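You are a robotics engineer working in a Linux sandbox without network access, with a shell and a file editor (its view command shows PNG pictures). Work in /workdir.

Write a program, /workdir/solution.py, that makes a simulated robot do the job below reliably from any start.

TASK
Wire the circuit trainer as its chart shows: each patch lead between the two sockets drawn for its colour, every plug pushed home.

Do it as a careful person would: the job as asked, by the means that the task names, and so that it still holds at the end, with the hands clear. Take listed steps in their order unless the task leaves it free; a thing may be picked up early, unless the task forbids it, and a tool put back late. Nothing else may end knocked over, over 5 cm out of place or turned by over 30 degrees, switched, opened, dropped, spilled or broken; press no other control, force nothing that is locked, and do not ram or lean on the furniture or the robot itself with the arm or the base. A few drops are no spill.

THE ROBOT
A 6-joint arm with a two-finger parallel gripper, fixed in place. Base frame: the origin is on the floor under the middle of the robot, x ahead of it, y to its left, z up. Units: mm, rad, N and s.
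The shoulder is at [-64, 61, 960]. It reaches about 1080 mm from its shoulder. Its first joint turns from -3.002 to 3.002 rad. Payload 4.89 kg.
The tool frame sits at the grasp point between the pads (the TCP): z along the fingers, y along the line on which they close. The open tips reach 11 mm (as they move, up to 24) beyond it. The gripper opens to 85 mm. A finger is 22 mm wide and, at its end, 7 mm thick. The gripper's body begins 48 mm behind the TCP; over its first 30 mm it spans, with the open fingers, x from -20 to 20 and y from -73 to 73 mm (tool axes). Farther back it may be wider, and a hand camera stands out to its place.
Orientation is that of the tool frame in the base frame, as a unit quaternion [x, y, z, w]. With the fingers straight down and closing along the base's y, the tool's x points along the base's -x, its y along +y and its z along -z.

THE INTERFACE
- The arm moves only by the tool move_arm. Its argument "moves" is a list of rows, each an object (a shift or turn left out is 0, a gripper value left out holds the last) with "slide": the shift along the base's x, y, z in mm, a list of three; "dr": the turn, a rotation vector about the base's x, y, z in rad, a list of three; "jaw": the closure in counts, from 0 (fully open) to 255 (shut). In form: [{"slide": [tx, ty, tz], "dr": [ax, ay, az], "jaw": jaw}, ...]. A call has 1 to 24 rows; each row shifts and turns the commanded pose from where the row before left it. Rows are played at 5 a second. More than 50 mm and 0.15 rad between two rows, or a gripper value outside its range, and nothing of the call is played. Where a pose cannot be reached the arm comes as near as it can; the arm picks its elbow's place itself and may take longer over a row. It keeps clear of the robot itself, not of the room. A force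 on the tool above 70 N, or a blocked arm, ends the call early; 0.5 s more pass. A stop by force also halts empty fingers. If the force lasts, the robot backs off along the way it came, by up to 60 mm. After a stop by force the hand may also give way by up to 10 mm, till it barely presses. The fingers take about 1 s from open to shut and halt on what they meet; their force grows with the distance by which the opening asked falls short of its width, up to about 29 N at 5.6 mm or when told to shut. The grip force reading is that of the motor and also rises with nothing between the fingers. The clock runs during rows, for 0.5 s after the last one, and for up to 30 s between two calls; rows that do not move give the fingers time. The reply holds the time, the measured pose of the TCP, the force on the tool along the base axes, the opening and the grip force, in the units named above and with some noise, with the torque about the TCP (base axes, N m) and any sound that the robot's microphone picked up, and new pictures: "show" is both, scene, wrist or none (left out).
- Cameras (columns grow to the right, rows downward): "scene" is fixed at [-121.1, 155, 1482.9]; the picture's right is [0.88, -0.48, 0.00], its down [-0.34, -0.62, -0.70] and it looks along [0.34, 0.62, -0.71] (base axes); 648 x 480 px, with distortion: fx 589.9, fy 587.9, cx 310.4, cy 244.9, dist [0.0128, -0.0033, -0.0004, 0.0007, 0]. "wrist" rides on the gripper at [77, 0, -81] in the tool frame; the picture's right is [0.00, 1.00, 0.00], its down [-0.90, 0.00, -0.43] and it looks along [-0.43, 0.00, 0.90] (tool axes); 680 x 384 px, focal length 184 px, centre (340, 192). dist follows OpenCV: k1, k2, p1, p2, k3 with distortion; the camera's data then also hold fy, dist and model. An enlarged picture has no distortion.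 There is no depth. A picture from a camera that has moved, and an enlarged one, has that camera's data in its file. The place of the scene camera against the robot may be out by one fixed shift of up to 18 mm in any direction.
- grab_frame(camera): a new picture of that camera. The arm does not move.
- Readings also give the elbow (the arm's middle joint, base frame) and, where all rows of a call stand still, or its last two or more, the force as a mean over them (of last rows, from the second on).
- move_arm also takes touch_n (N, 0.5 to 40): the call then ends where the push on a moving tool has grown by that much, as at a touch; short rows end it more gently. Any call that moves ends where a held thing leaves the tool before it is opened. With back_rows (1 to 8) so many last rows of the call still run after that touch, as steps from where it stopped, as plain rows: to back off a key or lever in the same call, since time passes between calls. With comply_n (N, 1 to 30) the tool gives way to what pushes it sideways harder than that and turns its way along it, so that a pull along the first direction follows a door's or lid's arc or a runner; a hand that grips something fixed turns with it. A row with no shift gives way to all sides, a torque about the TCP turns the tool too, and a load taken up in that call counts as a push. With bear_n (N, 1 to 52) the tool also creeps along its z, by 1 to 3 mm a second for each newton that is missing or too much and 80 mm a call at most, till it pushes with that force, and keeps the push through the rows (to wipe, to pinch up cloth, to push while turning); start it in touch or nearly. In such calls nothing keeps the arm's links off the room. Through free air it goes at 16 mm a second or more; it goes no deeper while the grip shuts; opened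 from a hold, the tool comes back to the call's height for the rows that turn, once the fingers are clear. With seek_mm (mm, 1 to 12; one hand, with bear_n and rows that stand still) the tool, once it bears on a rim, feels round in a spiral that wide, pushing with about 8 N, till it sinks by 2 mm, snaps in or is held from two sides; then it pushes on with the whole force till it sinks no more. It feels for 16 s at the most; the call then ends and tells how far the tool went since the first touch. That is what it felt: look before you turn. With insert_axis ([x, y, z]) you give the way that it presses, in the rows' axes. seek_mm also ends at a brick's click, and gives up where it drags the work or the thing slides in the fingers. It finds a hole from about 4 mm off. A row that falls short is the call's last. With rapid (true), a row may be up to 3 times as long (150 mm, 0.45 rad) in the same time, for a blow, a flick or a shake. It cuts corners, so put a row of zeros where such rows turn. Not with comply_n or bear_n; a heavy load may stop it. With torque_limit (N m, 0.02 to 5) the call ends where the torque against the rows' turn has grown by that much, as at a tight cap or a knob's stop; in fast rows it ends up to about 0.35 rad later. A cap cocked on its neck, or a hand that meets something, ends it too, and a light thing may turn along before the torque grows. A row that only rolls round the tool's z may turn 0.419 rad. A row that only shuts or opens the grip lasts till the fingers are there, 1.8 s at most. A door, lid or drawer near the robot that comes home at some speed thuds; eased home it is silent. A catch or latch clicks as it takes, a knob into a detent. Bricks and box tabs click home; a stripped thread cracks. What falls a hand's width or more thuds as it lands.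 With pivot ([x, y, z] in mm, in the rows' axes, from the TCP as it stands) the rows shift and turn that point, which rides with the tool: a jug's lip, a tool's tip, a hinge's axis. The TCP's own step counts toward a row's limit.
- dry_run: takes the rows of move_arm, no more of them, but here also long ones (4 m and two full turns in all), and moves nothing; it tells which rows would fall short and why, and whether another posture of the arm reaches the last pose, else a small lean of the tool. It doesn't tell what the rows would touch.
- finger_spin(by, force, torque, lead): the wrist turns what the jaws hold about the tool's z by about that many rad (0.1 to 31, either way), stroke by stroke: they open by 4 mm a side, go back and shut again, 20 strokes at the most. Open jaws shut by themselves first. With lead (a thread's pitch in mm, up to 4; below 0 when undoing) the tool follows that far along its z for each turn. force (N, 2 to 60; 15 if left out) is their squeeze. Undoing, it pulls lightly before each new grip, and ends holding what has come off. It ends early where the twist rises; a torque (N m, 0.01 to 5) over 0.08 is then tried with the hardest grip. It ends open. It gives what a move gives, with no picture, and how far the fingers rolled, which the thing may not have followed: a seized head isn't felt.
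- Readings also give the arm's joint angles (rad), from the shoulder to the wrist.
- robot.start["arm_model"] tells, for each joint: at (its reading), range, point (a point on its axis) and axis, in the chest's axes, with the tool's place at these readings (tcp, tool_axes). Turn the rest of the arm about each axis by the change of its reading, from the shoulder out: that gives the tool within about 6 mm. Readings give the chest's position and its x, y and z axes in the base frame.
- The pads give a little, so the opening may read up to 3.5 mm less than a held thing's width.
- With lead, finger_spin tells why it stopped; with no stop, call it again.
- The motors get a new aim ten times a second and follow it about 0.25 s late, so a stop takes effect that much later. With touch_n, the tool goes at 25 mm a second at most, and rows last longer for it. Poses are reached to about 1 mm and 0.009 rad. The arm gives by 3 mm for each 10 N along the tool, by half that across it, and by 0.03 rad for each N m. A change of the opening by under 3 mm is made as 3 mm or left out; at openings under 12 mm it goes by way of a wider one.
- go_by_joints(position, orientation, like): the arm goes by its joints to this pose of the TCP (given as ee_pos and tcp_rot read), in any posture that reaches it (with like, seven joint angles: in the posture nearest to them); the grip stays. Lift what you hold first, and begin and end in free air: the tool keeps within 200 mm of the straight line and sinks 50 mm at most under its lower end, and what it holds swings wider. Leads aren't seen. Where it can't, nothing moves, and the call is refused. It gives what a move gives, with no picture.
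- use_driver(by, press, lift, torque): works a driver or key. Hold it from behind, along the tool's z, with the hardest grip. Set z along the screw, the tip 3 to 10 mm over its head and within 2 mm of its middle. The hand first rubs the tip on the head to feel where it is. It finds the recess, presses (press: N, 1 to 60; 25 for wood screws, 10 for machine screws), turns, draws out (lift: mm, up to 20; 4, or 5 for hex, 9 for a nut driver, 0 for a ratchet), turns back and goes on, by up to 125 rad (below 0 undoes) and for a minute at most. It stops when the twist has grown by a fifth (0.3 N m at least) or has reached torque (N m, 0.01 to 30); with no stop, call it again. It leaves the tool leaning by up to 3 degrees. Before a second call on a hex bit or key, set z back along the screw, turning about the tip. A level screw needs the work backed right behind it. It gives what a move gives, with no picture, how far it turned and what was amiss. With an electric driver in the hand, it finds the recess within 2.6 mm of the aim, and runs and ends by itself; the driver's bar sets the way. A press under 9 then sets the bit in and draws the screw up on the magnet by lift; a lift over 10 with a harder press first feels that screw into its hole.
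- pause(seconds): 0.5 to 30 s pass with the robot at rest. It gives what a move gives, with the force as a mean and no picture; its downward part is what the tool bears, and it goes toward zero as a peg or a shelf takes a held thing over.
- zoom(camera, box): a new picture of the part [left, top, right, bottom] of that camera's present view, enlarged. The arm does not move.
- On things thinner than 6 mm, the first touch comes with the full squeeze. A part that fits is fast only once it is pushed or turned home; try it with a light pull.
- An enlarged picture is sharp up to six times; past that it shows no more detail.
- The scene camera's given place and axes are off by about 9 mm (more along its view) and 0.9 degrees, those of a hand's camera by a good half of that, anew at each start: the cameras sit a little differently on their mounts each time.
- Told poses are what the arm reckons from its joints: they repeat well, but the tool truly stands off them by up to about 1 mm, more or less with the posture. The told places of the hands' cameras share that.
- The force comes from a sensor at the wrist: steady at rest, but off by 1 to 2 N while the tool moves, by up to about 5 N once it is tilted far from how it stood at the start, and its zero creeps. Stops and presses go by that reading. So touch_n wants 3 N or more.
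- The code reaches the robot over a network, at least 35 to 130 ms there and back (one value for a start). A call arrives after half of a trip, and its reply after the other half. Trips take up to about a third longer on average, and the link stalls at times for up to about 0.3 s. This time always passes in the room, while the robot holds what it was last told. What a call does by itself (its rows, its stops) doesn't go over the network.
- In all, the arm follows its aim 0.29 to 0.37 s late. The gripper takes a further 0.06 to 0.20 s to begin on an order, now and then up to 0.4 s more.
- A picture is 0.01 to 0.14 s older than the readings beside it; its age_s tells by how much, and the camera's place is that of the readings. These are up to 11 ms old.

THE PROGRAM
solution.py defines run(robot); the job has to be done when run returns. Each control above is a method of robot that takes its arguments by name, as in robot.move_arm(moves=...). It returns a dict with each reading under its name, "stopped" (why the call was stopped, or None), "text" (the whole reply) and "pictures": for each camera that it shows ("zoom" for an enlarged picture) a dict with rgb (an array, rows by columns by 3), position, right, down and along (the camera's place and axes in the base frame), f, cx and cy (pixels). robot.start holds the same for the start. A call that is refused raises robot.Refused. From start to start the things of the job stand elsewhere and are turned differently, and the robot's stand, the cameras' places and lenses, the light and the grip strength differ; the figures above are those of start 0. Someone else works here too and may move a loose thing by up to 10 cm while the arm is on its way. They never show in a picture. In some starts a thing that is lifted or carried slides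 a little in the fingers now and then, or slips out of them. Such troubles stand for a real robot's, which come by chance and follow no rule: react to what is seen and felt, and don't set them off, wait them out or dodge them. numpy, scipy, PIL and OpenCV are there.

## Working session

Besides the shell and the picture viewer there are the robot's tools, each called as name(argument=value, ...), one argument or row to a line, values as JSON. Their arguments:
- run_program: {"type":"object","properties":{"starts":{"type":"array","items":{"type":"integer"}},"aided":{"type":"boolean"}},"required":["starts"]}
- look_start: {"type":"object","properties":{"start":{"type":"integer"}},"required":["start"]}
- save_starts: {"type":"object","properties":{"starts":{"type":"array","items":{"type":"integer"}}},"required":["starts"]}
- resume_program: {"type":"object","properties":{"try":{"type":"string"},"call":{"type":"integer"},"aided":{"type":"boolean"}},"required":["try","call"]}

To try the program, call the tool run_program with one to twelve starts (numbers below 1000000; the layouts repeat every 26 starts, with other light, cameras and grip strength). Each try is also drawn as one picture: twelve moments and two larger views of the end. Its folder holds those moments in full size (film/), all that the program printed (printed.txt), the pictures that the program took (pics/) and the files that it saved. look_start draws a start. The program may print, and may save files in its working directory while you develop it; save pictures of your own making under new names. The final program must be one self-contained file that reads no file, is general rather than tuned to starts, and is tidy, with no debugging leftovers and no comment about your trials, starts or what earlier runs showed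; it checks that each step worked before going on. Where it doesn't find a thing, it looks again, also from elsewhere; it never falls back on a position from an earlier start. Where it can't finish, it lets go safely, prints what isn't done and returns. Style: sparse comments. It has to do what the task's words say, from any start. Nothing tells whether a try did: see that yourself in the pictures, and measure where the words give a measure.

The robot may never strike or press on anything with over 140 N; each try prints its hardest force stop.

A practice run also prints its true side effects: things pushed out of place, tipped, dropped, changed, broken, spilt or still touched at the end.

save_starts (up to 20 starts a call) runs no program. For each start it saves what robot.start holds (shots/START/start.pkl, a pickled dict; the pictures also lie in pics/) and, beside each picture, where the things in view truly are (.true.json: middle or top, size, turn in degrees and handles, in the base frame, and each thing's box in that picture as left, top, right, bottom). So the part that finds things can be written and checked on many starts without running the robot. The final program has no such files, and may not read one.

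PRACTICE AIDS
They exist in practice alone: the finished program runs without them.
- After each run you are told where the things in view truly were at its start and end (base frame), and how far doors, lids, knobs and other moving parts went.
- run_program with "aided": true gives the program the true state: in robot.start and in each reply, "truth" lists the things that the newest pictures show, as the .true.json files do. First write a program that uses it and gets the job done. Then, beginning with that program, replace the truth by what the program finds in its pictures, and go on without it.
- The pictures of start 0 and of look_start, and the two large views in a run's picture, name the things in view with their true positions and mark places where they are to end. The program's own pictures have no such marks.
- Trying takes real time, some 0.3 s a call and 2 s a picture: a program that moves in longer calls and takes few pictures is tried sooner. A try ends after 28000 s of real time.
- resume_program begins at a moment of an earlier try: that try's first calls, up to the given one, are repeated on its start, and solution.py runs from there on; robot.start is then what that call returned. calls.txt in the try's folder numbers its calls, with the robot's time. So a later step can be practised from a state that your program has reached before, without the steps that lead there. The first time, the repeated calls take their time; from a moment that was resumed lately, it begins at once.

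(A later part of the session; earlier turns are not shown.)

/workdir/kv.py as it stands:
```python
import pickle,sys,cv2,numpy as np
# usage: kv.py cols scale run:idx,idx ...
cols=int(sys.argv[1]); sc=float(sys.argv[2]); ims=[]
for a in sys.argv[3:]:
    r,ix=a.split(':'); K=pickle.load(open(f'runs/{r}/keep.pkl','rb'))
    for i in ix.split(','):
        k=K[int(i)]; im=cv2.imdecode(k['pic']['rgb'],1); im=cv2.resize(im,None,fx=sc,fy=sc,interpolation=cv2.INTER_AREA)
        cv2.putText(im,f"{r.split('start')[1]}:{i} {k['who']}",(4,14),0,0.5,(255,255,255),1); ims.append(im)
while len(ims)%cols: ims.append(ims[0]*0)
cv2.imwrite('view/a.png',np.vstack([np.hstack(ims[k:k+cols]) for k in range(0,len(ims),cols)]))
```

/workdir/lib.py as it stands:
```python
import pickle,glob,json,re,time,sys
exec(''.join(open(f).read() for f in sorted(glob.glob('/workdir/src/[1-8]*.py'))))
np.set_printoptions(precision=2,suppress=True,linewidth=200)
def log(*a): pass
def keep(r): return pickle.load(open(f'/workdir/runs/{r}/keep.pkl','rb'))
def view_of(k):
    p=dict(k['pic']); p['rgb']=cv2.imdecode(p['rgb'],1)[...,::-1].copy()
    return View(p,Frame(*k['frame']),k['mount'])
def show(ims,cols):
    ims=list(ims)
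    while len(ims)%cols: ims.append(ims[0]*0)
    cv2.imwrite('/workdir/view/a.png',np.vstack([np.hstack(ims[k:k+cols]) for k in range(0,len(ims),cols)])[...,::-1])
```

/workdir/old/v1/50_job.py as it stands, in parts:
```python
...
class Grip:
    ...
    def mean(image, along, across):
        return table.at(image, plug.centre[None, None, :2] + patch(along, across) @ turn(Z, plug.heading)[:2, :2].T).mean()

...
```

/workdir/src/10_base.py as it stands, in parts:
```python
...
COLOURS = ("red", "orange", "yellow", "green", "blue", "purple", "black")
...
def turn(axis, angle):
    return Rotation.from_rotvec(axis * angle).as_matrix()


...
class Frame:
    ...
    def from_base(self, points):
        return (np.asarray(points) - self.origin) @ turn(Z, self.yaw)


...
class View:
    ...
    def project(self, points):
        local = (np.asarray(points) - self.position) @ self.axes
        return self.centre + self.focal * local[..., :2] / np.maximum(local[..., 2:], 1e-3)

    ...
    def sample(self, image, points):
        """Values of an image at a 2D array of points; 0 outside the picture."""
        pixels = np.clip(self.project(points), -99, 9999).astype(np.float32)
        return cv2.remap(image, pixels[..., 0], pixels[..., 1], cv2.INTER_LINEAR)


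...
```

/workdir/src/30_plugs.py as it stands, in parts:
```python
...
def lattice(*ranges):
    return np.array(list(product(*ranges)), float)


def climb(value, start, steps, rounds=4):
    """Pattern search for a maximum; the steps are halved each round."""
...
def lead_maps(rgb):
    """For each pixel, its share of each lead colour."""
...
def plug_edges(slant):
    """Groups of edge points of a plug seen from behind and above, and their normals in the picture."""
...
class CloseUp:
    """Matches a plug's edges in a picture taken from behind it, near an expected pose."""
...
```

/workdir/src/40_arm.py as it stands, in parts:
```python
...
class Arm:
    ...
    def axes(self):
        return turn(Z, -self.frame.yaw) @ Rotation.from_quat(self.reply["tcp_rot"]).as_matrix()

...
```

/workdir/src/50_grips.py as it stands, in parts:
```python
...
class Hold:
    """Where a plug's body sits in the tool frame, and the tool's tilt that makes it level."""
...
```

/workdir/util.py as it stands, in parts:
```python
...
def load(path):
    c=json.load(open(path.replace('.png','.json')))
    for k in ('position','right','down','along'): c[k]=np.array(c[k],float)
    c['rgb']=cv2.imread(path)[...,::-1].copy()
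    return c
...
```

View /workdir/runs/013_start0/film.png

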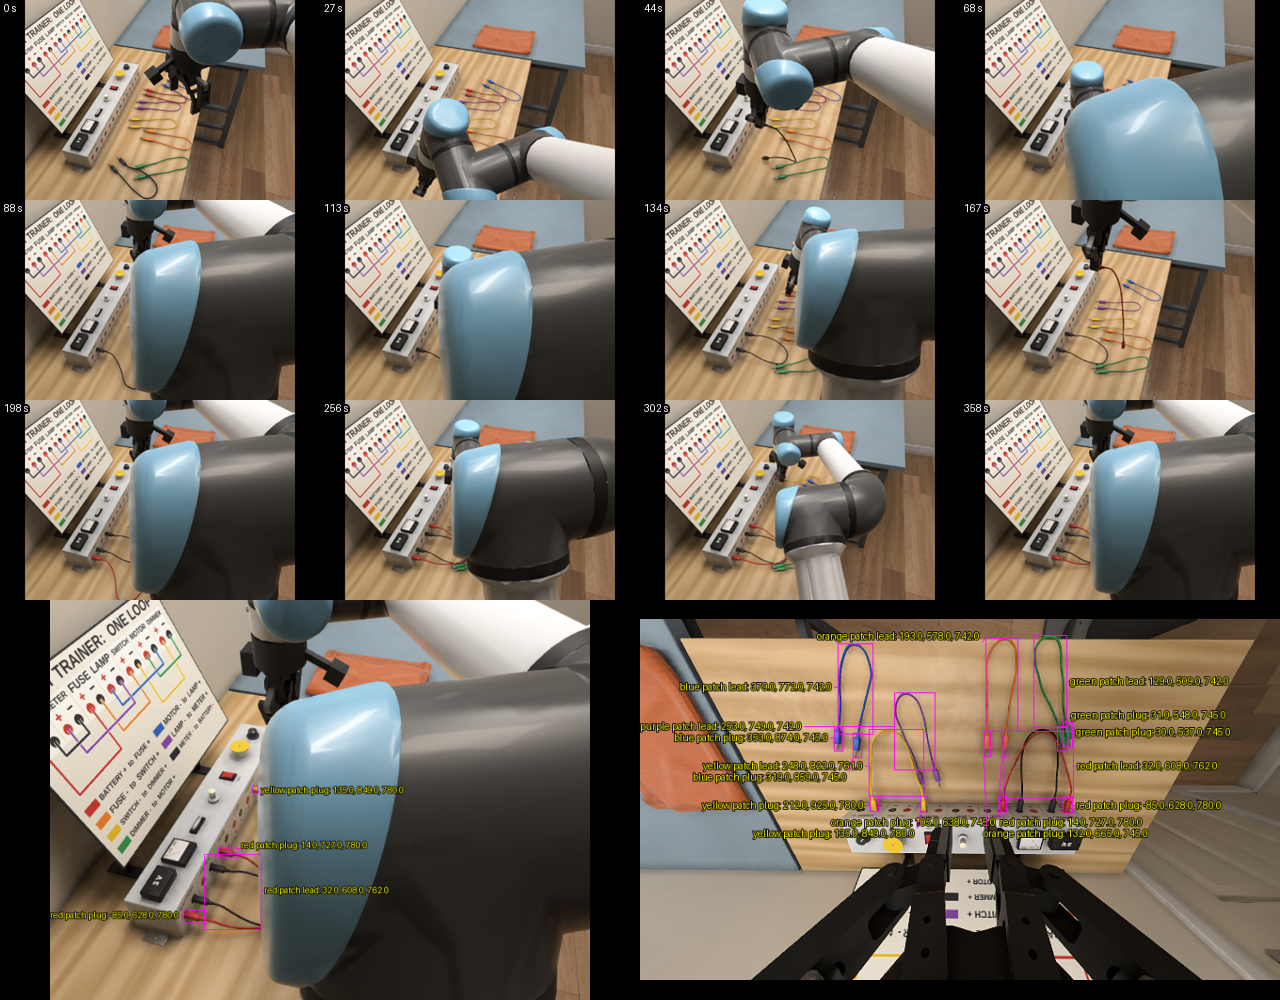

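```bash
cd /workdir && python3 kv.py 3 0.75 013_start0:7,30,33,62,65,95,97,103,104
```

```text
(no output)
```

View /workdir/view/a.png

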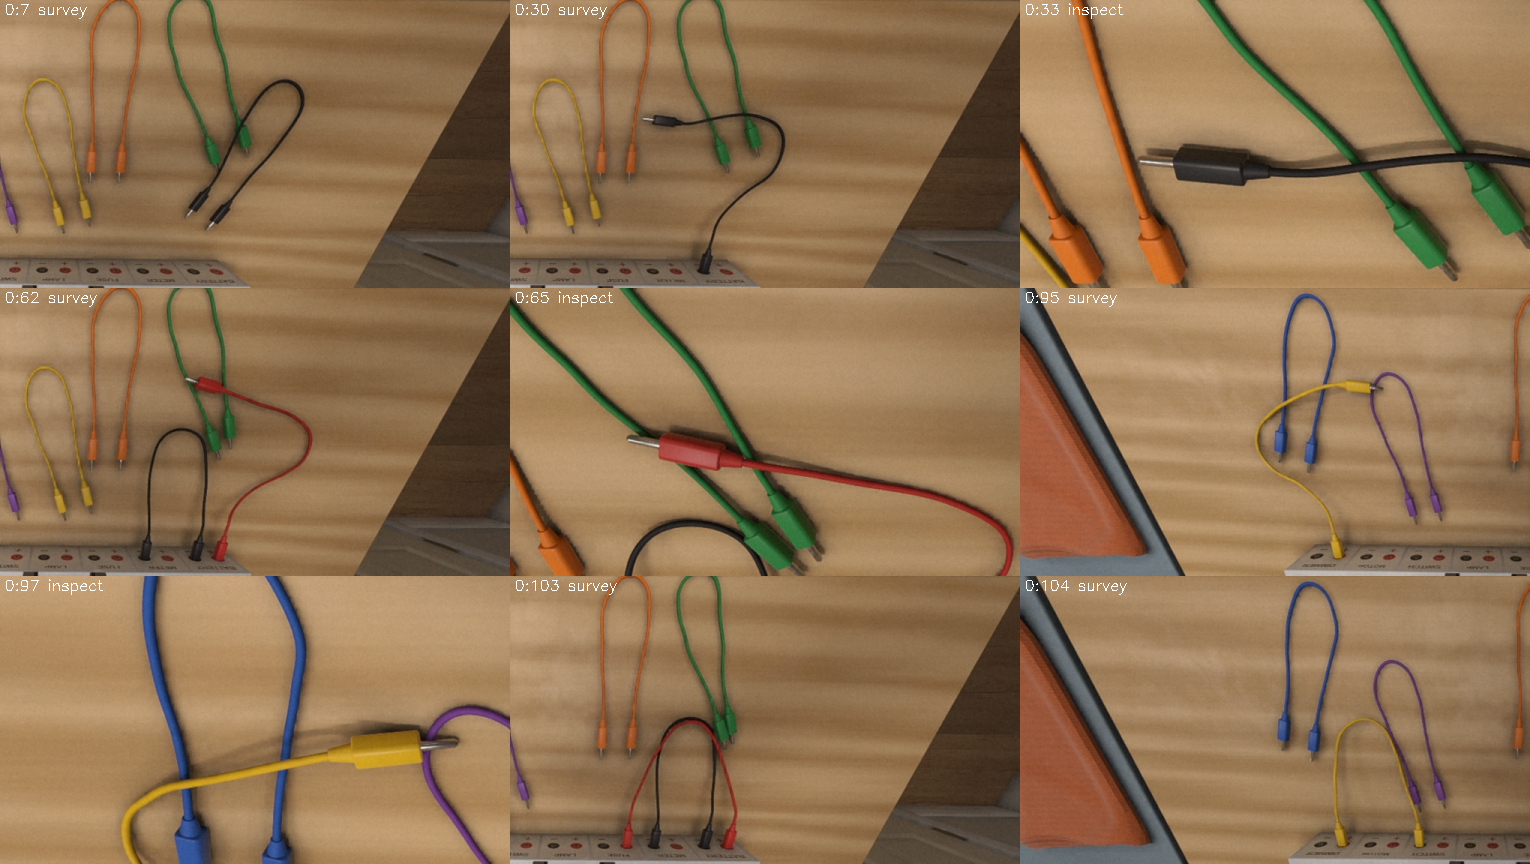

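```bash
cd /workdir && cat > ds.py <<'E'
from lib import *
import os
def samples(runs):
    out=[]
    for r in runs:
        K=keep(r); prev=None; prior=None
        for i,k in enumerate(K):
            if k['who']!='see_hold': prev=None; continue
            fr=Frame(*k['frame']); h=Hold(**k['hold']) 
            if prev is None: prior=h; n=0
            prev=k; n+=1
            c=k['position']+k['axes']@h.offset
            ts=[t for t in (k.get('truth') or []) if t['name']==k['colour']+' patch plug']
            if not ts: continue
            t=min(ts,key=lambda t:np.linalg.norm(fr.from_base(t['centre'])-c))
            tc=fr.from_base(t['centre'])
            if np.linalg.norm(tc-c)>30: continue
            p=np.radians(90-t['tilt']); tc=tc-7.5*np.array([np.cos(p),0,-np.sin(p)])
            ax=k['axes']@prior.axes; pc=k['position']+k['axes']@prior.offset
            ppitch=-np.arcsin(ax[2,0])
            out.append(dict(run=r,i=i,n=n,k=k,prior=prior,shift=(tc-pc)@ax,pitch=p-ppitch,colour=k['colour']))
    return out
if __name__=='__main__':
    S=samples(sys.argv[1:])
    print(len(S))
    for s in S:
        if s['n']<=2: print(s['run'][4:],s['i'],s['n'],s['colour'],'tilt %.2f'%s['prior'].tilt,s['shift'].round(1),round(np.degrees(s['pitch']),1))
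E
python3 ds.py 012_start1 012_start2 012_start4 012_start5 012_start23 013_start0 | awk '$3==1' | cut -c6- | paste - - | column -t | cut -c1-170; python3 - <<'E'
import pickle
s=pickle.load(open('/workdir/shots/0/start.pkl','rb')); print(s['arm_model']['range'])
E
```

```text
[[-2.96706, 2.96706], [-1.65806, 1.95477], [0.0, 0.0], [0.03491, 2.86234], [-1.15192, 4.76475], [-2.96706, 2.96706], [-3.05433, 3.05433]]bash: column: command not found
```

```bash
cd /workdir && python3 ds.py 012_start1 012_start2 012_start4 012_start5 012_start23 013_start0 | awk '$3==1' | cut -c6- | sed 's/tilt //; s/  */ /g' | paste - - | cut -c1-170
```

```text
1 12 1 orange 0.15 [-1.2 -0.4 -0.4] -0.0	1 20 1 orange 0.45 [-0.8 0.6 -0.6] 0.0
1 49 1 yellow 0.15 [-2.4 0.5 -0.3] -0.4	1 67 1 yellow 0.26 [ 1.3 -1.3 -2.8] -6.8
1 138 1 yellow 0.05 [-2.3 0.7 -3.7] -10.6	2 12 1 orange 0.15 [-0.8 -0.3 -0.4] -0.2
2 20 1 orange 0.15 [-0.1 -0.4 -0.6] 0.0	2 28 1 yellow 0.15 [-1.1 -0.5 0.2] 0.1
2 36 1 yellow 0.25 [-1.2 0.2 -0.5] -0.1	2 44 1 red 0.15 [-0.5 -0.6 0.5] 0.1
2 52 1 blue 0.70 [-0.9 -0. -0.4] -0.1	2 65 1 red 0.01 [ 1. -0.7 -0. ] -3.7
2 71 1 red 0.62 [-0.9 -0.5 -0.8] -1.7	2 96 1 red 0.10 [-15.7 -0.1 1.8] 15.2
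2 112 1 blue 0.51 [-0.8 -0.6 0.2] 2.1	2 120 1 red 0.15 [-0.9 -0.1 -1. ] 0.2
2 157 1 green 0.45 [-0.6 0.2 -0.2] -0.4	2 170 1 green 0.14 [ 0.1 -0.5 0.4] -1.0
4 28 1 orange 0.15 [ 1. 0.3 -0.3] -0.0	4 41 1 orange 0.45 [ 1. 0.2 -1.9] -0.2
4 47 1 orange 0.14 [ 0.9 0.6 -1. ] 1.0	4 55 1 red 0.15 [-0.4 0.4 -0.3] 0.2
4 63 1 red 0.15 [0.5 0.4 0.2] 0.2	4 76 1 blue 0.15 [0.8 0.2 0.4] -0.2
4 91 1 blue 0.41 [ 2.3 -0.2 0.3] -2.0	4 104 1 yellow 0.15 [ 0.4 -0.4 -0.1] 0.9
4 112 1 yellow 0.30 [ 0.8 0.8 -0.2] -0.2	4 120 1 green 0.30 [0.9 0.5 0.4] -0.2
4 148 1 green 0.15 [ 1.3 0.6 -0.4] -0.5	5 12 1 orange 0.45 [-0.2 0.1 -0.9] -0.0
5 20 1 orange 0.15 [-0.7 -0.2 -0.6] -0.0	5 28 1 yellow 0.13 [ 0.1 0.1 -0.4] 0.9
5 36 1 yellow 0.41 [-0.3 0.5 -0.8] -0.0	5 42 1 yellow 0.72 [-0.1 0.1 -0.3] 1.8
5 50 1 yellow 0.39 [ 0.8 -0.3 -0.8] 1.1	5 132 1 green 0.15 [-0.5 -0.1 -0.9] 0.2
5 140 1 green 0.45 [ 0.7 0.3 -0.5] 0.0	5 146 1 green 0.70 [ 1.8 -0.7 0.1] 3.0
5 152 1 green 0.20 [ 1.2 -0.3 -0.6] 1.9	5 160 1 blue 0.60 [-0.6 0.7 -0.2] 0.0
23 12 1 orange 0.15 [ 0.8 0.3 -0.3] 0.2	23 20 1 orange 0.29 [ 0.1 -0. -0.8] 0.9
23 28 1 yellow 0.29 [0.2 0.5 0. ] 1.0	23 41 1 yellow 0.12 [-0.5 -0.1 -3.2] -6.9
23 111 1 blue 0.45 [ 0.4 0.2 -0.8] -0.2	23 119 1 blue 0.33 [ 0.3 -0.1 -0.7] -0.0
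23 127 1 green 0.30 [-0.2 0.1 -0.4] -0.1	23 145 1 green 0.23 [ 0.3 -0.1 -0.9] 1.7
0 59 1 red 0.30 [ 0.3 0.4 -0.3] -0.2	0 68 1 red 0.20 [ 0.1 -0. -0.5] -4.1
0 91 1 yellow 0.15 [ 0.1 -0.1 -0.7] -2.9	0 100 1 yellow 0.33 [-0.2 0.4 -1.7] 4.1
```

```bash
cd /workdir && cat > t_ov.py <<'E'
from ds import *
S=samples(['012_start1','012_start2','012_start4','012_start5','012_start23','013_start0'])
pickle.dump([{k:(vars(v) if k=='prior' else v) for k,v in s.items()} for s in S],open('view/S.pkl','wb'))
print(len(S))
good=[s for s in S if abs(s['pitch'])<0.02 and s['n']==2]
good.sort(key=lambda s:s['prior'].tilt)
ims=[]
for s in [good[int(i)] for i in np.linspace(0,len(good)-1,12)]:
    k=s['k']; v=view_of(k); h=s['prior']; c=k['position']+k['axes']@h.offset; ax=k['axes']@h.axes
    c=c+ax@(s['shift']*(1,0,1)); ax=ax@turn(Y,s['pitch'])
    cu=CloseUp(v,c,ax); P,N=plug_edges(cu.slant)
    im=cv2.resize((255*(v.rgb/255)**0.7).astype(np.uint8),None,fx=1.5,fy=1.5,interpolation=cv2.INTER_CUBIC)
    for p in (v.project(c+P.reshape(-1,3)@ax.T)+0.5)*1.5-0.5: cv2.circle(im,(int(p[0]*16),int(p[1]*16)),14,(0,255,255),-1,cv2.LINE_AA,4)
    u=int(v.project(c)[0]*1.5); im=im[:,u-120:u+120].copy(); cv2.putText(im,'%.2f %.2f'%(h.tilt,cu.slant),(4,14),0,0.5,(255,255,255),1); ims.append(im)
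show(ims,6)
E
python3 t_ov.py
```

```text
100
```

View /workdir/view/a.png

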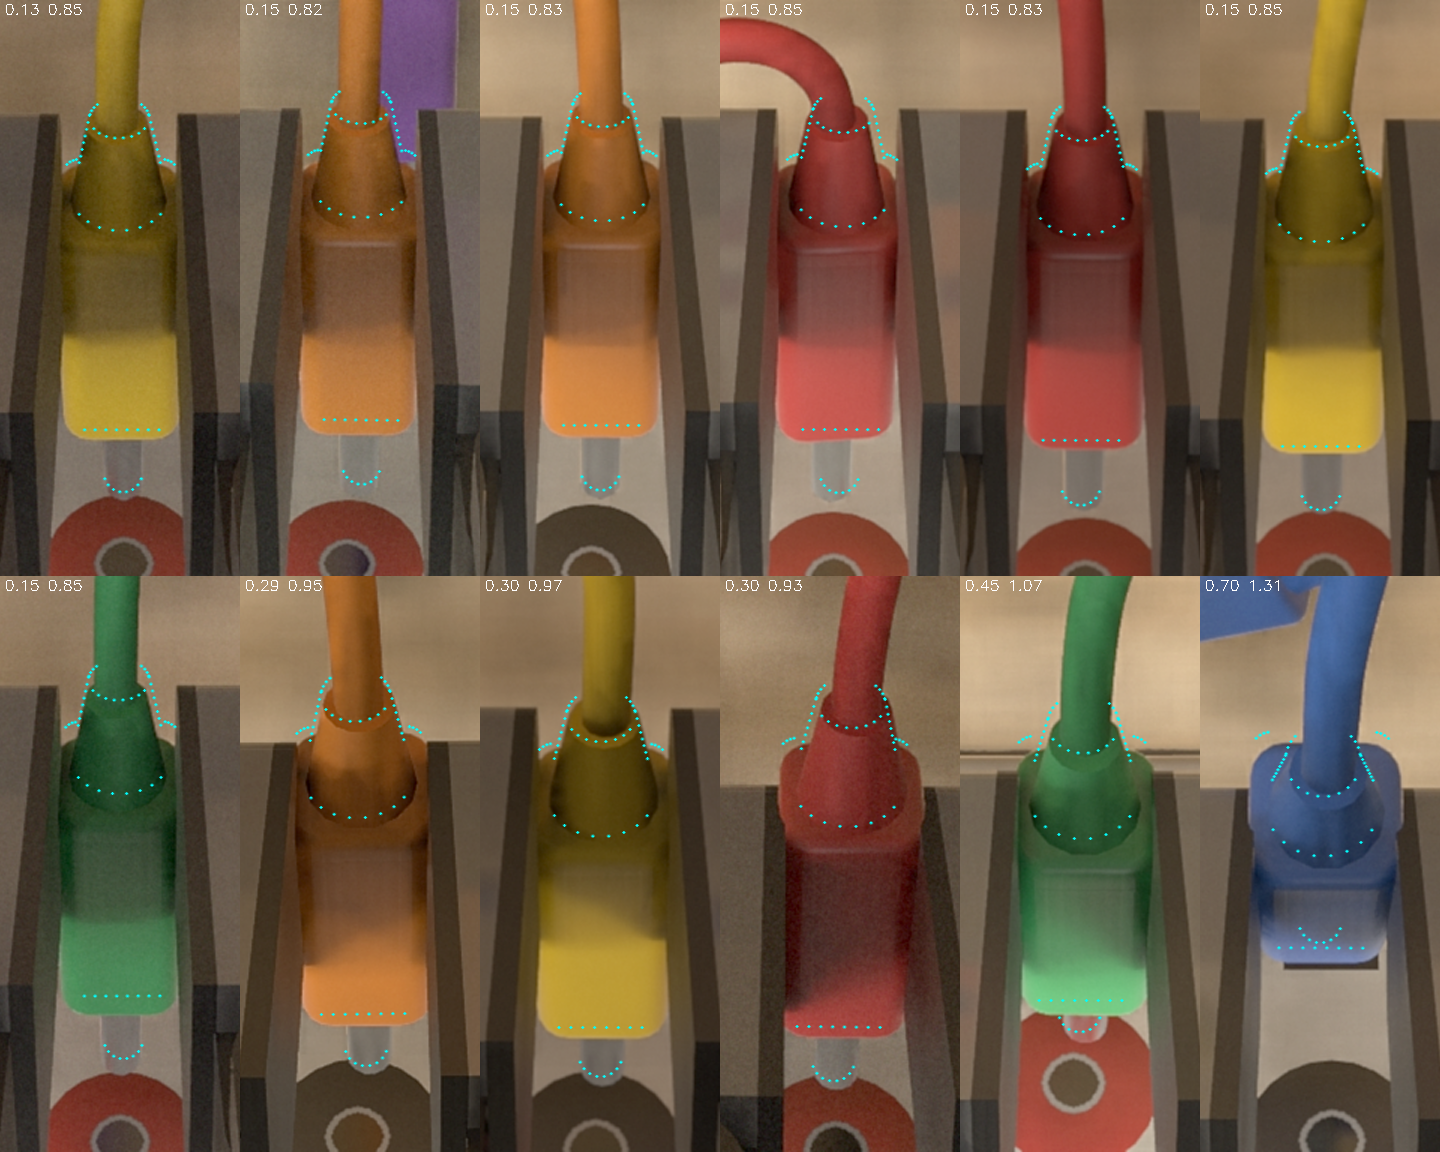

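```bash
cd /workdir && cat > t_est.py <<'E'
from lib import *
S=pickle.load(open('view/S.pkl','rb'))
class New(CloseUp):
    WEIGHTS = np.array([3, 3, 2, 2, 2, 1, 1, 1]) / 15
    OUTLINE = np.array([4, 0, 0, 1, 3, 0, 1, 1]) / 10
    A=0.5; KD=0.002; CAP=0.05; KP=0.0
    def __init__(self, view, centre, axes, colour):
        CloseUp.__init__(self, view, centre, axes)
        own = lead_maps(view.rgb)[..., COLOURS.index(colour)].copy()
        self.own = {blur: [cv2.Sobel(cv2.GaussianBlur(own, (0, 0), 2*blur), -1, dx, 1 - dx, ksize=1) * 2*blur for dx in (1, 0)] for blur in (1.0, 2.5)}
    def match(self, shifts, pitch, blur=1.0):
        points, normals = plug_edges(self.slant + pitch)
        placed = self.centre + (points.reshape(-1, 3) @ turn(Y, pitch).T + shifts[:, None]) @ self.axes.T
        across = sum(self.view.sample(slope, placed).reshape(-1, *points.shape) * normals[..., k, None]
                     for k, slope in enumerate(self.slopes[blur]))
        inward = -sum(self.view.sample(slope, placed).reshape(-1, *points.shape[:2]) * normals[..., k]
                     for k, slope in enumerate(self.own[blur]))
        w = self.WEIGHTS.copy()
        w[1] *= self.slant + pitch < 1.1
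        return np.sqrt(np.linalg.norm(across.mean(2), axis=2)) @ w + self.A * inward.mean(2) @ self.OUTLINE
    def penalty(self, shifts, pitch):
        near = self.KD * (shifts[..., 2] ** 2 + self.KP * np.degrees(pitch) ** 2)
        far = self.CAP + self.KF * (shifts[..., 2] ** 2 + 0.1 * np.degrees(pitch) ** 2)
        return np.minimum(near, far)
    KF=0.001
    def held(self):
        ways = turn(Y, -self.slant).T
        shifts = lattice(np.arange(-12, 12, 0.33), np.arange(-1.5, 2.1, 0.5), (-6,-3, 0, 3,6))
        pitches = np.arange(-0.48, 0.5, 0.03)
        scores = np.array([self.match(shifts @ ways, pitch, 2.5) - self.penalty(shifts, pitch) for pitch in pitches])
        row, column = np.unravel_index(scores.argmax(), scores.shape)
        pose = np.append(shifts[column], pitches[row])
        steps = np.r_[np.diag([0.3, 0.3, 1.5, 0.02]), [[0, 0, 1.5, 0.02], [0.15, 0, 1.5, 0.02]]]
        for blur in (2.5, 1.0):
            pose = climb(lambda p: self.match(p[None, :3] @ ways, p[3], blur)[0] - self.penalty(p[:3], p[3]), pose, steps, 3)
        return pose[:3] @ ways, pose[3], self.match(pose[None, :3] @ ways, pose[3])[0]
def cases(perturb):
    rng=np.random.default_rng(0)
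    for s in S:
        if s['n']>2: continue
        k=s['k']; h=Hold(**s['prior']); c=k['position']+k['axes']@h.offset; ax=k['axes']@h.axes
        tc=c+ax@(s['shift']+(0.3,0,0.5)); tax=ax@turn(Y,s['pitch'])
        if perturb:
            dp=rng.normal(0,0.15); c=c+ax@np.array([rng.normal(0,2),0,rng.normal(0,1.5)+dp*4]); ax=ax@turn(Y,dp)
        yield s,view_of(k),c,ax,tc,tax
def evaluate(make,label,verbose=False):
    for perturb in (0,1):
        E=[]
        for s,v,c,ax,tc,tax in cases(perturb):
            sh,p,m=make(v,c,ax,s['colour']).held()
            a2=ax@turn(Y,p); tip=(c+ax@sh+28*a2[:,0]-tc-28*tax[:,0])@tax
            E.append([tip[0],tip[2],np.degrees(np.arcsin(-a2[:,0]@tax[:,2])),m])
            if verbose and (abs(tip[2])>1.8 or abs(E[-1][2])>3): print('   ',perturb,s['run'],s['i'],s['colour'],round(s['prior']['tilt'],2),np.round(E[-1],1),s['shift'].round(1),round(np.degrees(s['pitch'])))
        E=np.array(E); M=np.median(E,0)
        print(label,perturb,'med',M,'mad',1.48*np.median(np.abs(E-M),0)[:3],'bad z',(np.abs(E[:,1])>1.8).sum(),'bad p',(np.abs(E[:,2])>3).sum(),'of',len(E),flush=True)
if __name__=='__main__':
    t=time.time()
    evaluate(lambda v,c,a,col:CloseUp(v,c,a),'old'); print(time.time()-t)
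    evaluate(New,'new',True)
E
python3 t_est.py
```

```text
old 0 med [ 0.27  0.2  -0.57  0.81] mad [1.14 0.61 0.64] bad z 9 bad p 13 of 96
old 1 med [ 0.35  0.22 -0.53  0.81] mad [1.2  0.71 0.7 ] bad z 8 bad p 14 of 96
80.45269298553467
    0 012_start1 50 yellow 0.15 [ 3.1 -0.  -3.7  0.9] [-2.2  0.4  0. ] 0
    0 012_start1 68 yellow 0.26 [-1.   5.  -1.8  0.9] [ 1.9 -0.7 -3.1] -6
    0 012_start2 52 blue 0.7 [  0.9  11.9 -19.4   0.6] [-0.9 -0.  -0.4] 0
    0 012_start2 71 red 0.62 [ -0.2   8.5 -26.1   0.7] [-0.9 -0.5 -0.8] -2
    0 012_start2 72 red 0.62 [ -3.2   8.7 -10.7   0.7] [-0.3 -0.5 -0.6] -2
    0 012_start2 96 red 0.1 [ 16.1   9.8 -12.3   0.6] [-15.7  -0.1   1.8] 15
    0 012_start2 113 blue 0.51 [  1.2   6.8 -20.1   0.8] [-0.6 -0.  -0.3] 1
    0 012_start2 121 red 0.15 [ 3.9 -1.  -4.4  1.1] [-1.4 -0.2 -0.3] 0
    0 012_start5 146 green 0.7 [ -6.1  10.  -31.4   0.6] [ 1.8 -0.7  0.1] 3
new 0 med [ 0.26  0.3  -0.57  1.12] mad [0.95 0.63 0.62] bad z 7 bad p 8 of 96
    1 012_start1 50 yellow 0.15 [ 3.   0.1 -3.7  0.9] [-2.2  0.4  0. ] 0
    1 012_start1 68 yellow 0.26 [-1.8  5.6 -1.3  0.9] [ 1.9 -0.7 -3.1] -6
    1 012_start2 52 blue 0.7 [  0.   11.9 -18.9   0.6] [-0.9 -0.  -0.4] 0
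    1 012_start2 53 blue 0.7 [ -4.9  16.5 -24.1   0.7] [ 0.1 -0.2 -0.3] 0
    1 012_start2 71 red 0.62 [ 2.8  2.6 -8.8  0.6] [-0.9 -0.5 -0.8] -2
    1 012_start2 72 red 0.62 [ -3.    8.7 -10.7   0.7] [-0.3 -0.5 -0.6] -2
    1 012_start2 96 red 0.1 [ 14.4  10.  -10.3   0.6] [-15.7  -0.1   1.8] 15
    1 012_start2 113 blue 0.51 [  1.7   6.7 -20.3   0.8] [-0.6 -0.  -0.3] 1
    1 012_start2 121 red 0.15 [ 4.1 -1.1 -4.5  1.1] [-1.4 -0.2 -0.3] 0
    1 012_start5 21 orange 0.15 [ 2.9 -0.7 -4.   1.2] [-0.2 -0.2  0.1] 0
    1 012_start23 145 green 0.22 [ 3.  -0.2 -3.7  1.1] [ 0.3 -0.1 -0.9] 2
new 1 med [ 0.52  0.23 -0.59  1.12] mad [1.12 0.6  0.59] bad z 7 bad p 10 of 96
```

```bash
cd /workdir && cat > t_ov2.py <<'E'
from t_est import *
want=[a.split(':') for a in sys.argv[1:]]
ims=[]
for s,v,c,ax,tc,tax in cases(0):
    if [s['run'].split('start')[1],str(s['i'])] not in want: continue
    cu=New(v,c,ax,s['colour']); sh,p,m=cu.held()
    im=cv2.resize((255*(v.rgb/255)**0.7).astype(np.uint8),None,fx=1.3,fy=1.3,interpolation=cv2.INTER_CUBIC)
    P,N=plug_edges(cu.slant+p)
    for q in (v.project(c+ax@sh+P.reshape(-1,3)@(ax@turn(Y,p)).T)+0.5)*1.3-0.5: cv2.circle(im,(int(q[0]*16),int(q[1]*16)),14,(0,255,255),-1,cv2.LINE_AA,4)
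    u=int(v.project(c)[0]*1.3); im=im[:,u-100:u+100].copy(); cv2.putText(im,'%s %s'%(s['run'][9:],s['i']),(4,14),0,0.5,(255,255,255),1); ims.append(im)
    own=cv2.resize(lead_maps(v.rgb)[...,COLOURS.index(s['colour'])],None,fx=1.3,fy=1.3)[:,u-100:u+100]; ims.append(np.dstack([own*255]*3).astype(np.uint8))
show(ims,8)
E
python3 t_ov2.py 1:50 1:68 2:52 2:71 2:96 2:113 2:121 5:146
```

```text
(no output)
```

View /workdir/view/a.png

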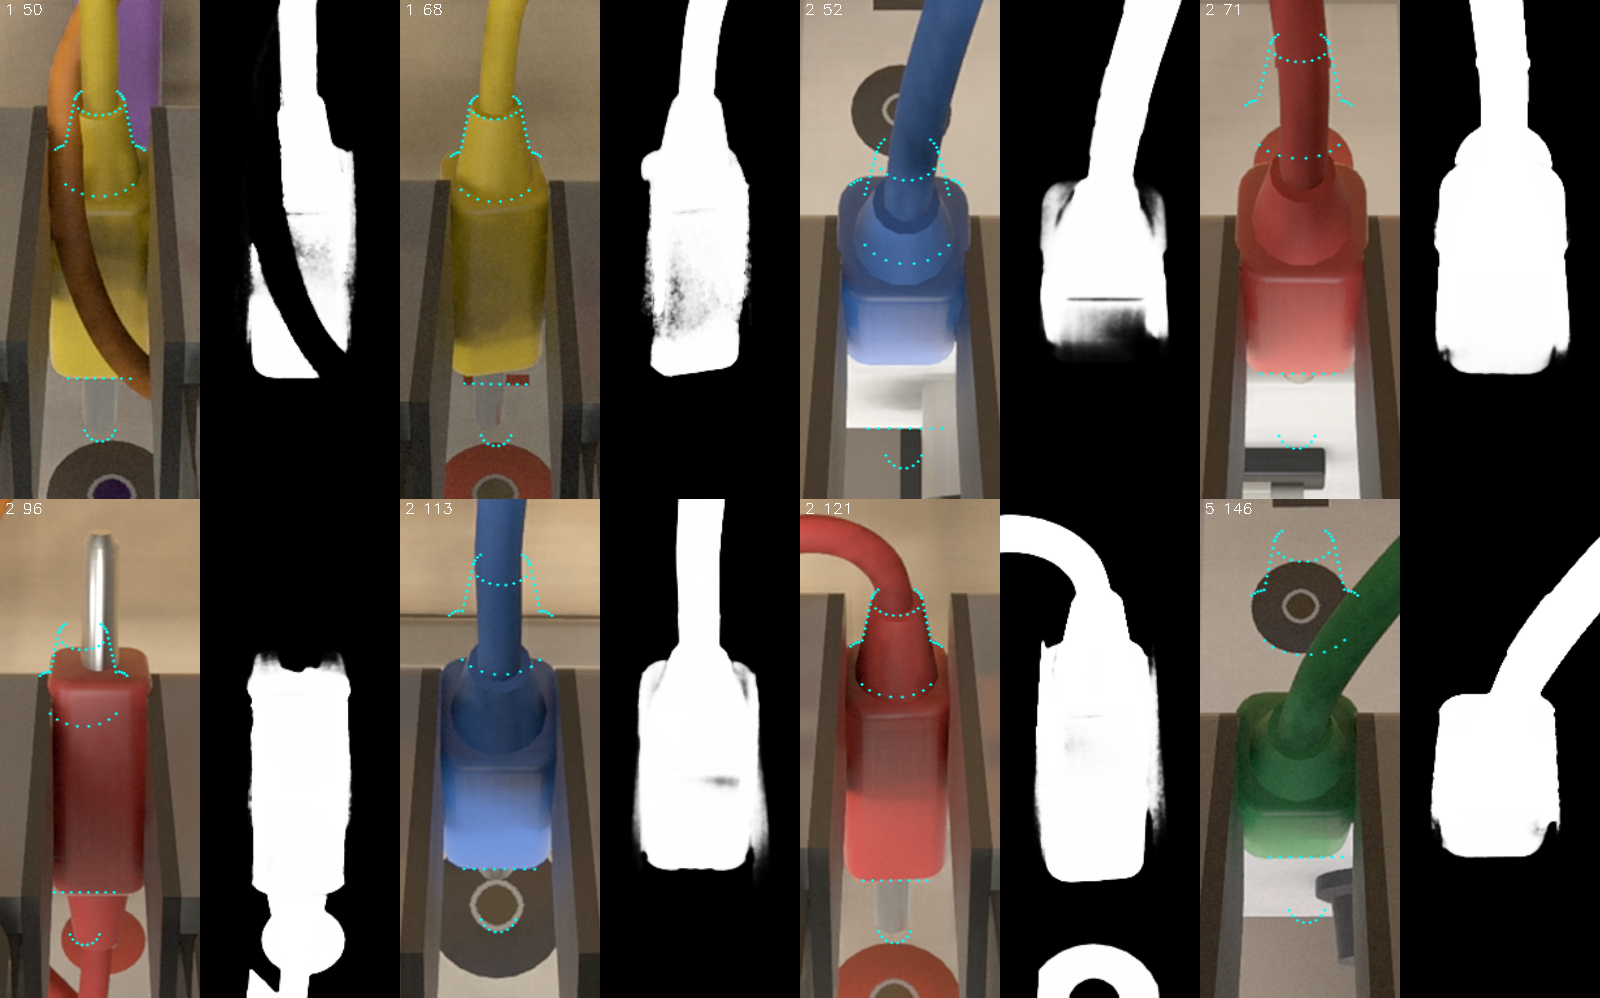

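```bash
cd /workdir && cat > t_est2.py <<'E'
from t_est import *
class New2(New):
    A=0.4; B=0.2; KD=0.003; KP=0.0; CAP=0.05; KF=0.001
    INSIDE=np.array([1,0,0,2,3,0,1,1])/8; OUTSIDE=np.array([1,0,0,0,1,0,0,0])/2
    def __init__(self, view, centre, axes, colour):
        CloseUp.__init__(self, view, centre, axes)
        self.own = cv2.GaussianBlur(lead_maps(view.rgb)[..., COLOURS.index(colour)],(0,0),2)
    def match(self, shifts, pitch, blur=1.0):
        points, normals = plug_edges(self.slant + pitch)
        placed = self.centre + (points.reshape(-1, 3) @ turn(Y, pitch).T + shifts[:, None]) @ self.axes.T
        across = sum(self.view.sample(slope, placed).reshape(-1, *points.shape) * normals[..., k, None]
                     for k, slope in enumerate(self.slopes[blur]))
        out = normals.reshape(-1, 2) @ self.view.axes[:, :2].T
        inside, outside = (self.view.sample(self.own, placed + k * out).reshape(-1, *points.shape[:2]).mean(2) for k in (-1.2, 1.2))
        w = self.WEIGHTS.copy()
        w[1] *= self.slant + pitch < 1.1
        return np.sqrt(np.linalg.norm(across.mean(2), axis=2)) @ w/w.sum()**self.N + self.A * inside @ self.INSIDE - self.B * outside @ self.OUTSIDE
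    N=0.5
if __name__=='__main__':
    evaluate(New2,'new2',True)
    New2.KP=0.3
    evaluate(New2,'kp',True)
E
python3 t_est2.py
```

```text
    0 012_start1 50 yellow 0.15 [ 2.6  0.5 -3.7  1. ] [-2.2  0.4  0. ] 0
    0 012_start1 68 yellow 0.26 [-1.   5.  -1.8  1.1] [ 1.9 -0.7 -3.1] -6
    0 012_start2 52 blue 0.7 [  0.2  12.  -19.1   0.8] [-0.9 -0.  -0.4] 0
    0 012_start2 72 red 0.62 [ -2.8   8.6 -10.7   0.8] [-0.3 -0.5 -0.6] -2
    0 012_start2 96 red 0.1 [20.5 14.6 -5.2  0.7] [-15.7  -0.1   1.8] 15
    0 012_start2 121 red 0.15 [ 2.9 -0.3 -3.8  1.2] [-1.4 -0.2 -0.3] 0
    0 012_start5 42 yellow 0.72 [-1.4  7.3 -9.   1. ] [-0.1  0.1 -0.3] 2
new2 0 med [ 0.16  0.33 -0.41  1.2 ] mad [1.01 0.54 0.49] bad z 5 bad p 6 of 96
    1 012_start1 50 yellow 0.15 [ 2.5  0.4 -3.5  1. ] [-2.2  0.4  0. ] 0
    1 012_start1 68 yellow 0.26 [-1.8  5.4 -1.   1.1] [ 1.9 -0.7 -3.1] -6
    1 012_start2 52 blue 0.7 [ -2.1  10.1 -11.7   0.8] [-0.9 -0.  -0.4] 0
    1 012_start2 53 blue 0.7 [-0.7  1.8 -1.5  1. ] [ 0.1 -0.2 -0.3] 0
    1 012_start2 72 red 0.62 [ -2.6   8.6 -10.7   0.8] [-0.3 -0.5 -0.6] -2
    1 012_start2 96 red 0.1 [17.4 15.4 -4.   0.7] [-15.7  -0.1   1.8] 15
    1 012_start2 121 red 0.15 [ 3.5 -0.7 -4.2  1.2] [-1.4 -0.2 -0.3] 0
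    1 012_start5 21 orange 0.15 [ 2.1 -0.2 -3.4  1.2] [-0.2 -0.2  0.1] 0
    1 012_start5 42 yellow 0.72 [-1.6  7.4 -9.   1. ] [-0.1  0.1 -0.3] 2
    1 012_start23 119 blue 0.32 [ 4.6 -0.5 -4.1  1. ] [ 0.3 -0.1 -0.7] 0
    1 012_start23 145 green 0.22 [ 3.2 -0.6 -3.4  1.2] [ 0.3 -0.1 -0.9] 2
new2 1 med [ 0.16  0.25 -0.57  1.19] mad [1.2  0.69 0.57] bad z 6 bad p 9 of 96
    0 012_start1 50 yellow 0.15 [ 2.9  0.1 -3.5  1. ] [-2.2  0.4  0. ] 0
    0 012_start1 68 yellow 0.26 [-1.3  5.2 -1.5  1.1] [ 1.9 -0.7 -3.1] -6
    0 012_start2 72 red 0.62 [-4.8  8.8 -9.3  0.9] [-0.3 -0.5 -0.6] -2
    0 012_start2 96 red 0.1 [18.1 15.3 -4.3  0.7] [-15.7  -0.1   1.8] 15
    0 012_start5 42 yellow 0.72 [-1.4  7.4 -9.   1. ] [-0.1  0.1 -0.3] 2
kp 0 med [ 0.19  0.28 -0.43  1.2 ] mad [1.14 0.58 0.48] bad z 4 bad p 4 of 96
    1 012_start1 50 yellow 0.15 [ 2.8  0.2 -3.5  1. ] [-2.2  0.4  0. ] 0
    1 012_start1 68 yellow 0.26 [-1.8  5.4 -1.   1.1] [ 1.9 -0.7 -3.1] -6
    1 012_start2 52 blue 0.7 [ -3.2  10.2 -11.4   0.8] [-0.9 -0.  -0.4] 0
    1 012_start2 53 blue 0.7 [-0.7  1.8 -1.5  1. ] [ 0.1 -0.2 -0.3] 0
    1 012_start2 72 red 0.62 [-4.9  8.8 -9.3  0.9] [-0.3 -0.5 -0.6] -2
    1 012_start2 96 red 0.1 [17.7 15.5 -4.3  0.7] [-15.7  -0.1   1.8] 15
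    1 012_start2 121 red 0.15 [ 4.  -1.1 -4.5  1.2] [-1.4 -0.2 -0.3] 0
    1 012_start5 21 orange 0.15 [ 2.6 -0.6 -3.7  1.2] [-0.2 -0.2  0.1] 0
    1 012_start5 42 yellow 0.72 [-2.   7.3 -8.7  1. ] [-0.1  0.1 -0.3] 2
    1 012_start23 119 blue 0.32 [ 4.3 -0.4 -3.8  1. ] [ 0.3 -0.1 -0.7] 0
    1 012_start23 145 green 0.22 [ 3.2 -0.4 -3.7  1.2] [ 0.3 -0.1 -0.9] 2
kp 1 med [ 0.17  0.24 -0.58  1.19] mad [1.23 0.71 0.57] bad z 6 bad p 9 of 96
```

```bash
cd /workdir && cat > t_prof.py <<'E'
from t_est2 import *
import matplotlib; matplotlib.use('Agg'); import matplotlib.pyplot as plt
R=[]
offs=np.arange(-2.5,2.51,0.05)
for s,v,c,ax,tc,tax in cases(0):
    if abs(s['pitch'])>0.04 or abs(s['shift'][0])>3: continue
    cu=New2(v,tc,tax,s['colour']); ways=turn(Y,-cu.slant).T
    sh=lattice(np.arange(-2.5,2.5,0.05),np.arange(-1.5,2,0.25),(0,))@ways
    b=sh[cu.match(sh,0.0).argmax()]
    P,N=plug_edges(cu.slant)
    placed=tc+(P.reshape(-1,3)+b+offs[:,None,None]*ways[0])@tax.T
    across=sum(v.sample(sl,placed).reshape(-1,*P.shape)*N[...,k,None] for k,sl in enumerate(cu.slopes[1.0]))
    prof=np.linalg.norm(across.mean(2),axis=2)
    R.append((cu.slant,prof,b@ways.T))
R.sort(key=lambda r:r[0])
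fig,axs=plt.subplots(1,6,figsize=(15,6))
for g in range(6):
    axs[g].imshow(np.array([np.sqrt(r[1][:,g]) for r in R]),extent=(-2.5,2.5,len(R),0),aspect='auto'); axs[g].axvline(0,c='r',lw=0.5); axs[g].set_title(g)
axs[0].set_yticks(range(0,len(R),5)); axs[0].set_yticklabels(['%.2f'%R[i][0] for i in range(0,len(R),5)])
plt.tight_layout(); plt.savefig('view/a.png',dpi=90)
print(np.median([r[2] for r in R],0),np.std([r[2] for r in R],0))
E
python3 t_prof.py 2>&1 | tail -3
```

```text
    import matplotlib; matplotlib.use('Agg'); import matplotlib.pyplot as plt
    ^^^^^^^^^^^^^^^^^
ModuleNotFoundError: No module named 'matplotlib'
```

```bash
cd /workdir && python3 - <<'E'
s=open('t_prof.py').read()
s=s.replace("import matplotlib; matplotlib.use('Agg'); import matplotlib.pyplot as plt\n","")
i=s.index("fig,axs"); j=s.index("print(np.median")
s=s[:i]+"""ims=[]
for g in range(6):
    m=np.array([np.sqrt(r[1][:,g]) for r in R]); m=(255*np.clip(m/m.max(),0,1)).astype(np.uint8)
    im=cv2.applyColorMap(cv2.resize(m,None,fx=2,fy=6,interpolation=cv2.INTER_NEAREST),cv2.COLORMAP_VIRIDIS)[...,::-1].copy()
    im[:,101]=(255,0,0); im[:,-2:]=255
    for x in (21,61,141,181): im[::4,x]=255
    if g==0:
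        for i in range(0,len(R),6): cv2.putText(im,'%.2f'%R[i][0],(0,i*6+10),0,0.4,(255,255,255),1)
    ims.append(im)
show(ims,6)
"""+s[j:]
open('t_prof.py','w').write(s)
E
python3 t_prof.py 2>&1 | tail -3
```

```text
[0.3 0.  0. ] [0.52 0.36 0.  ]
```

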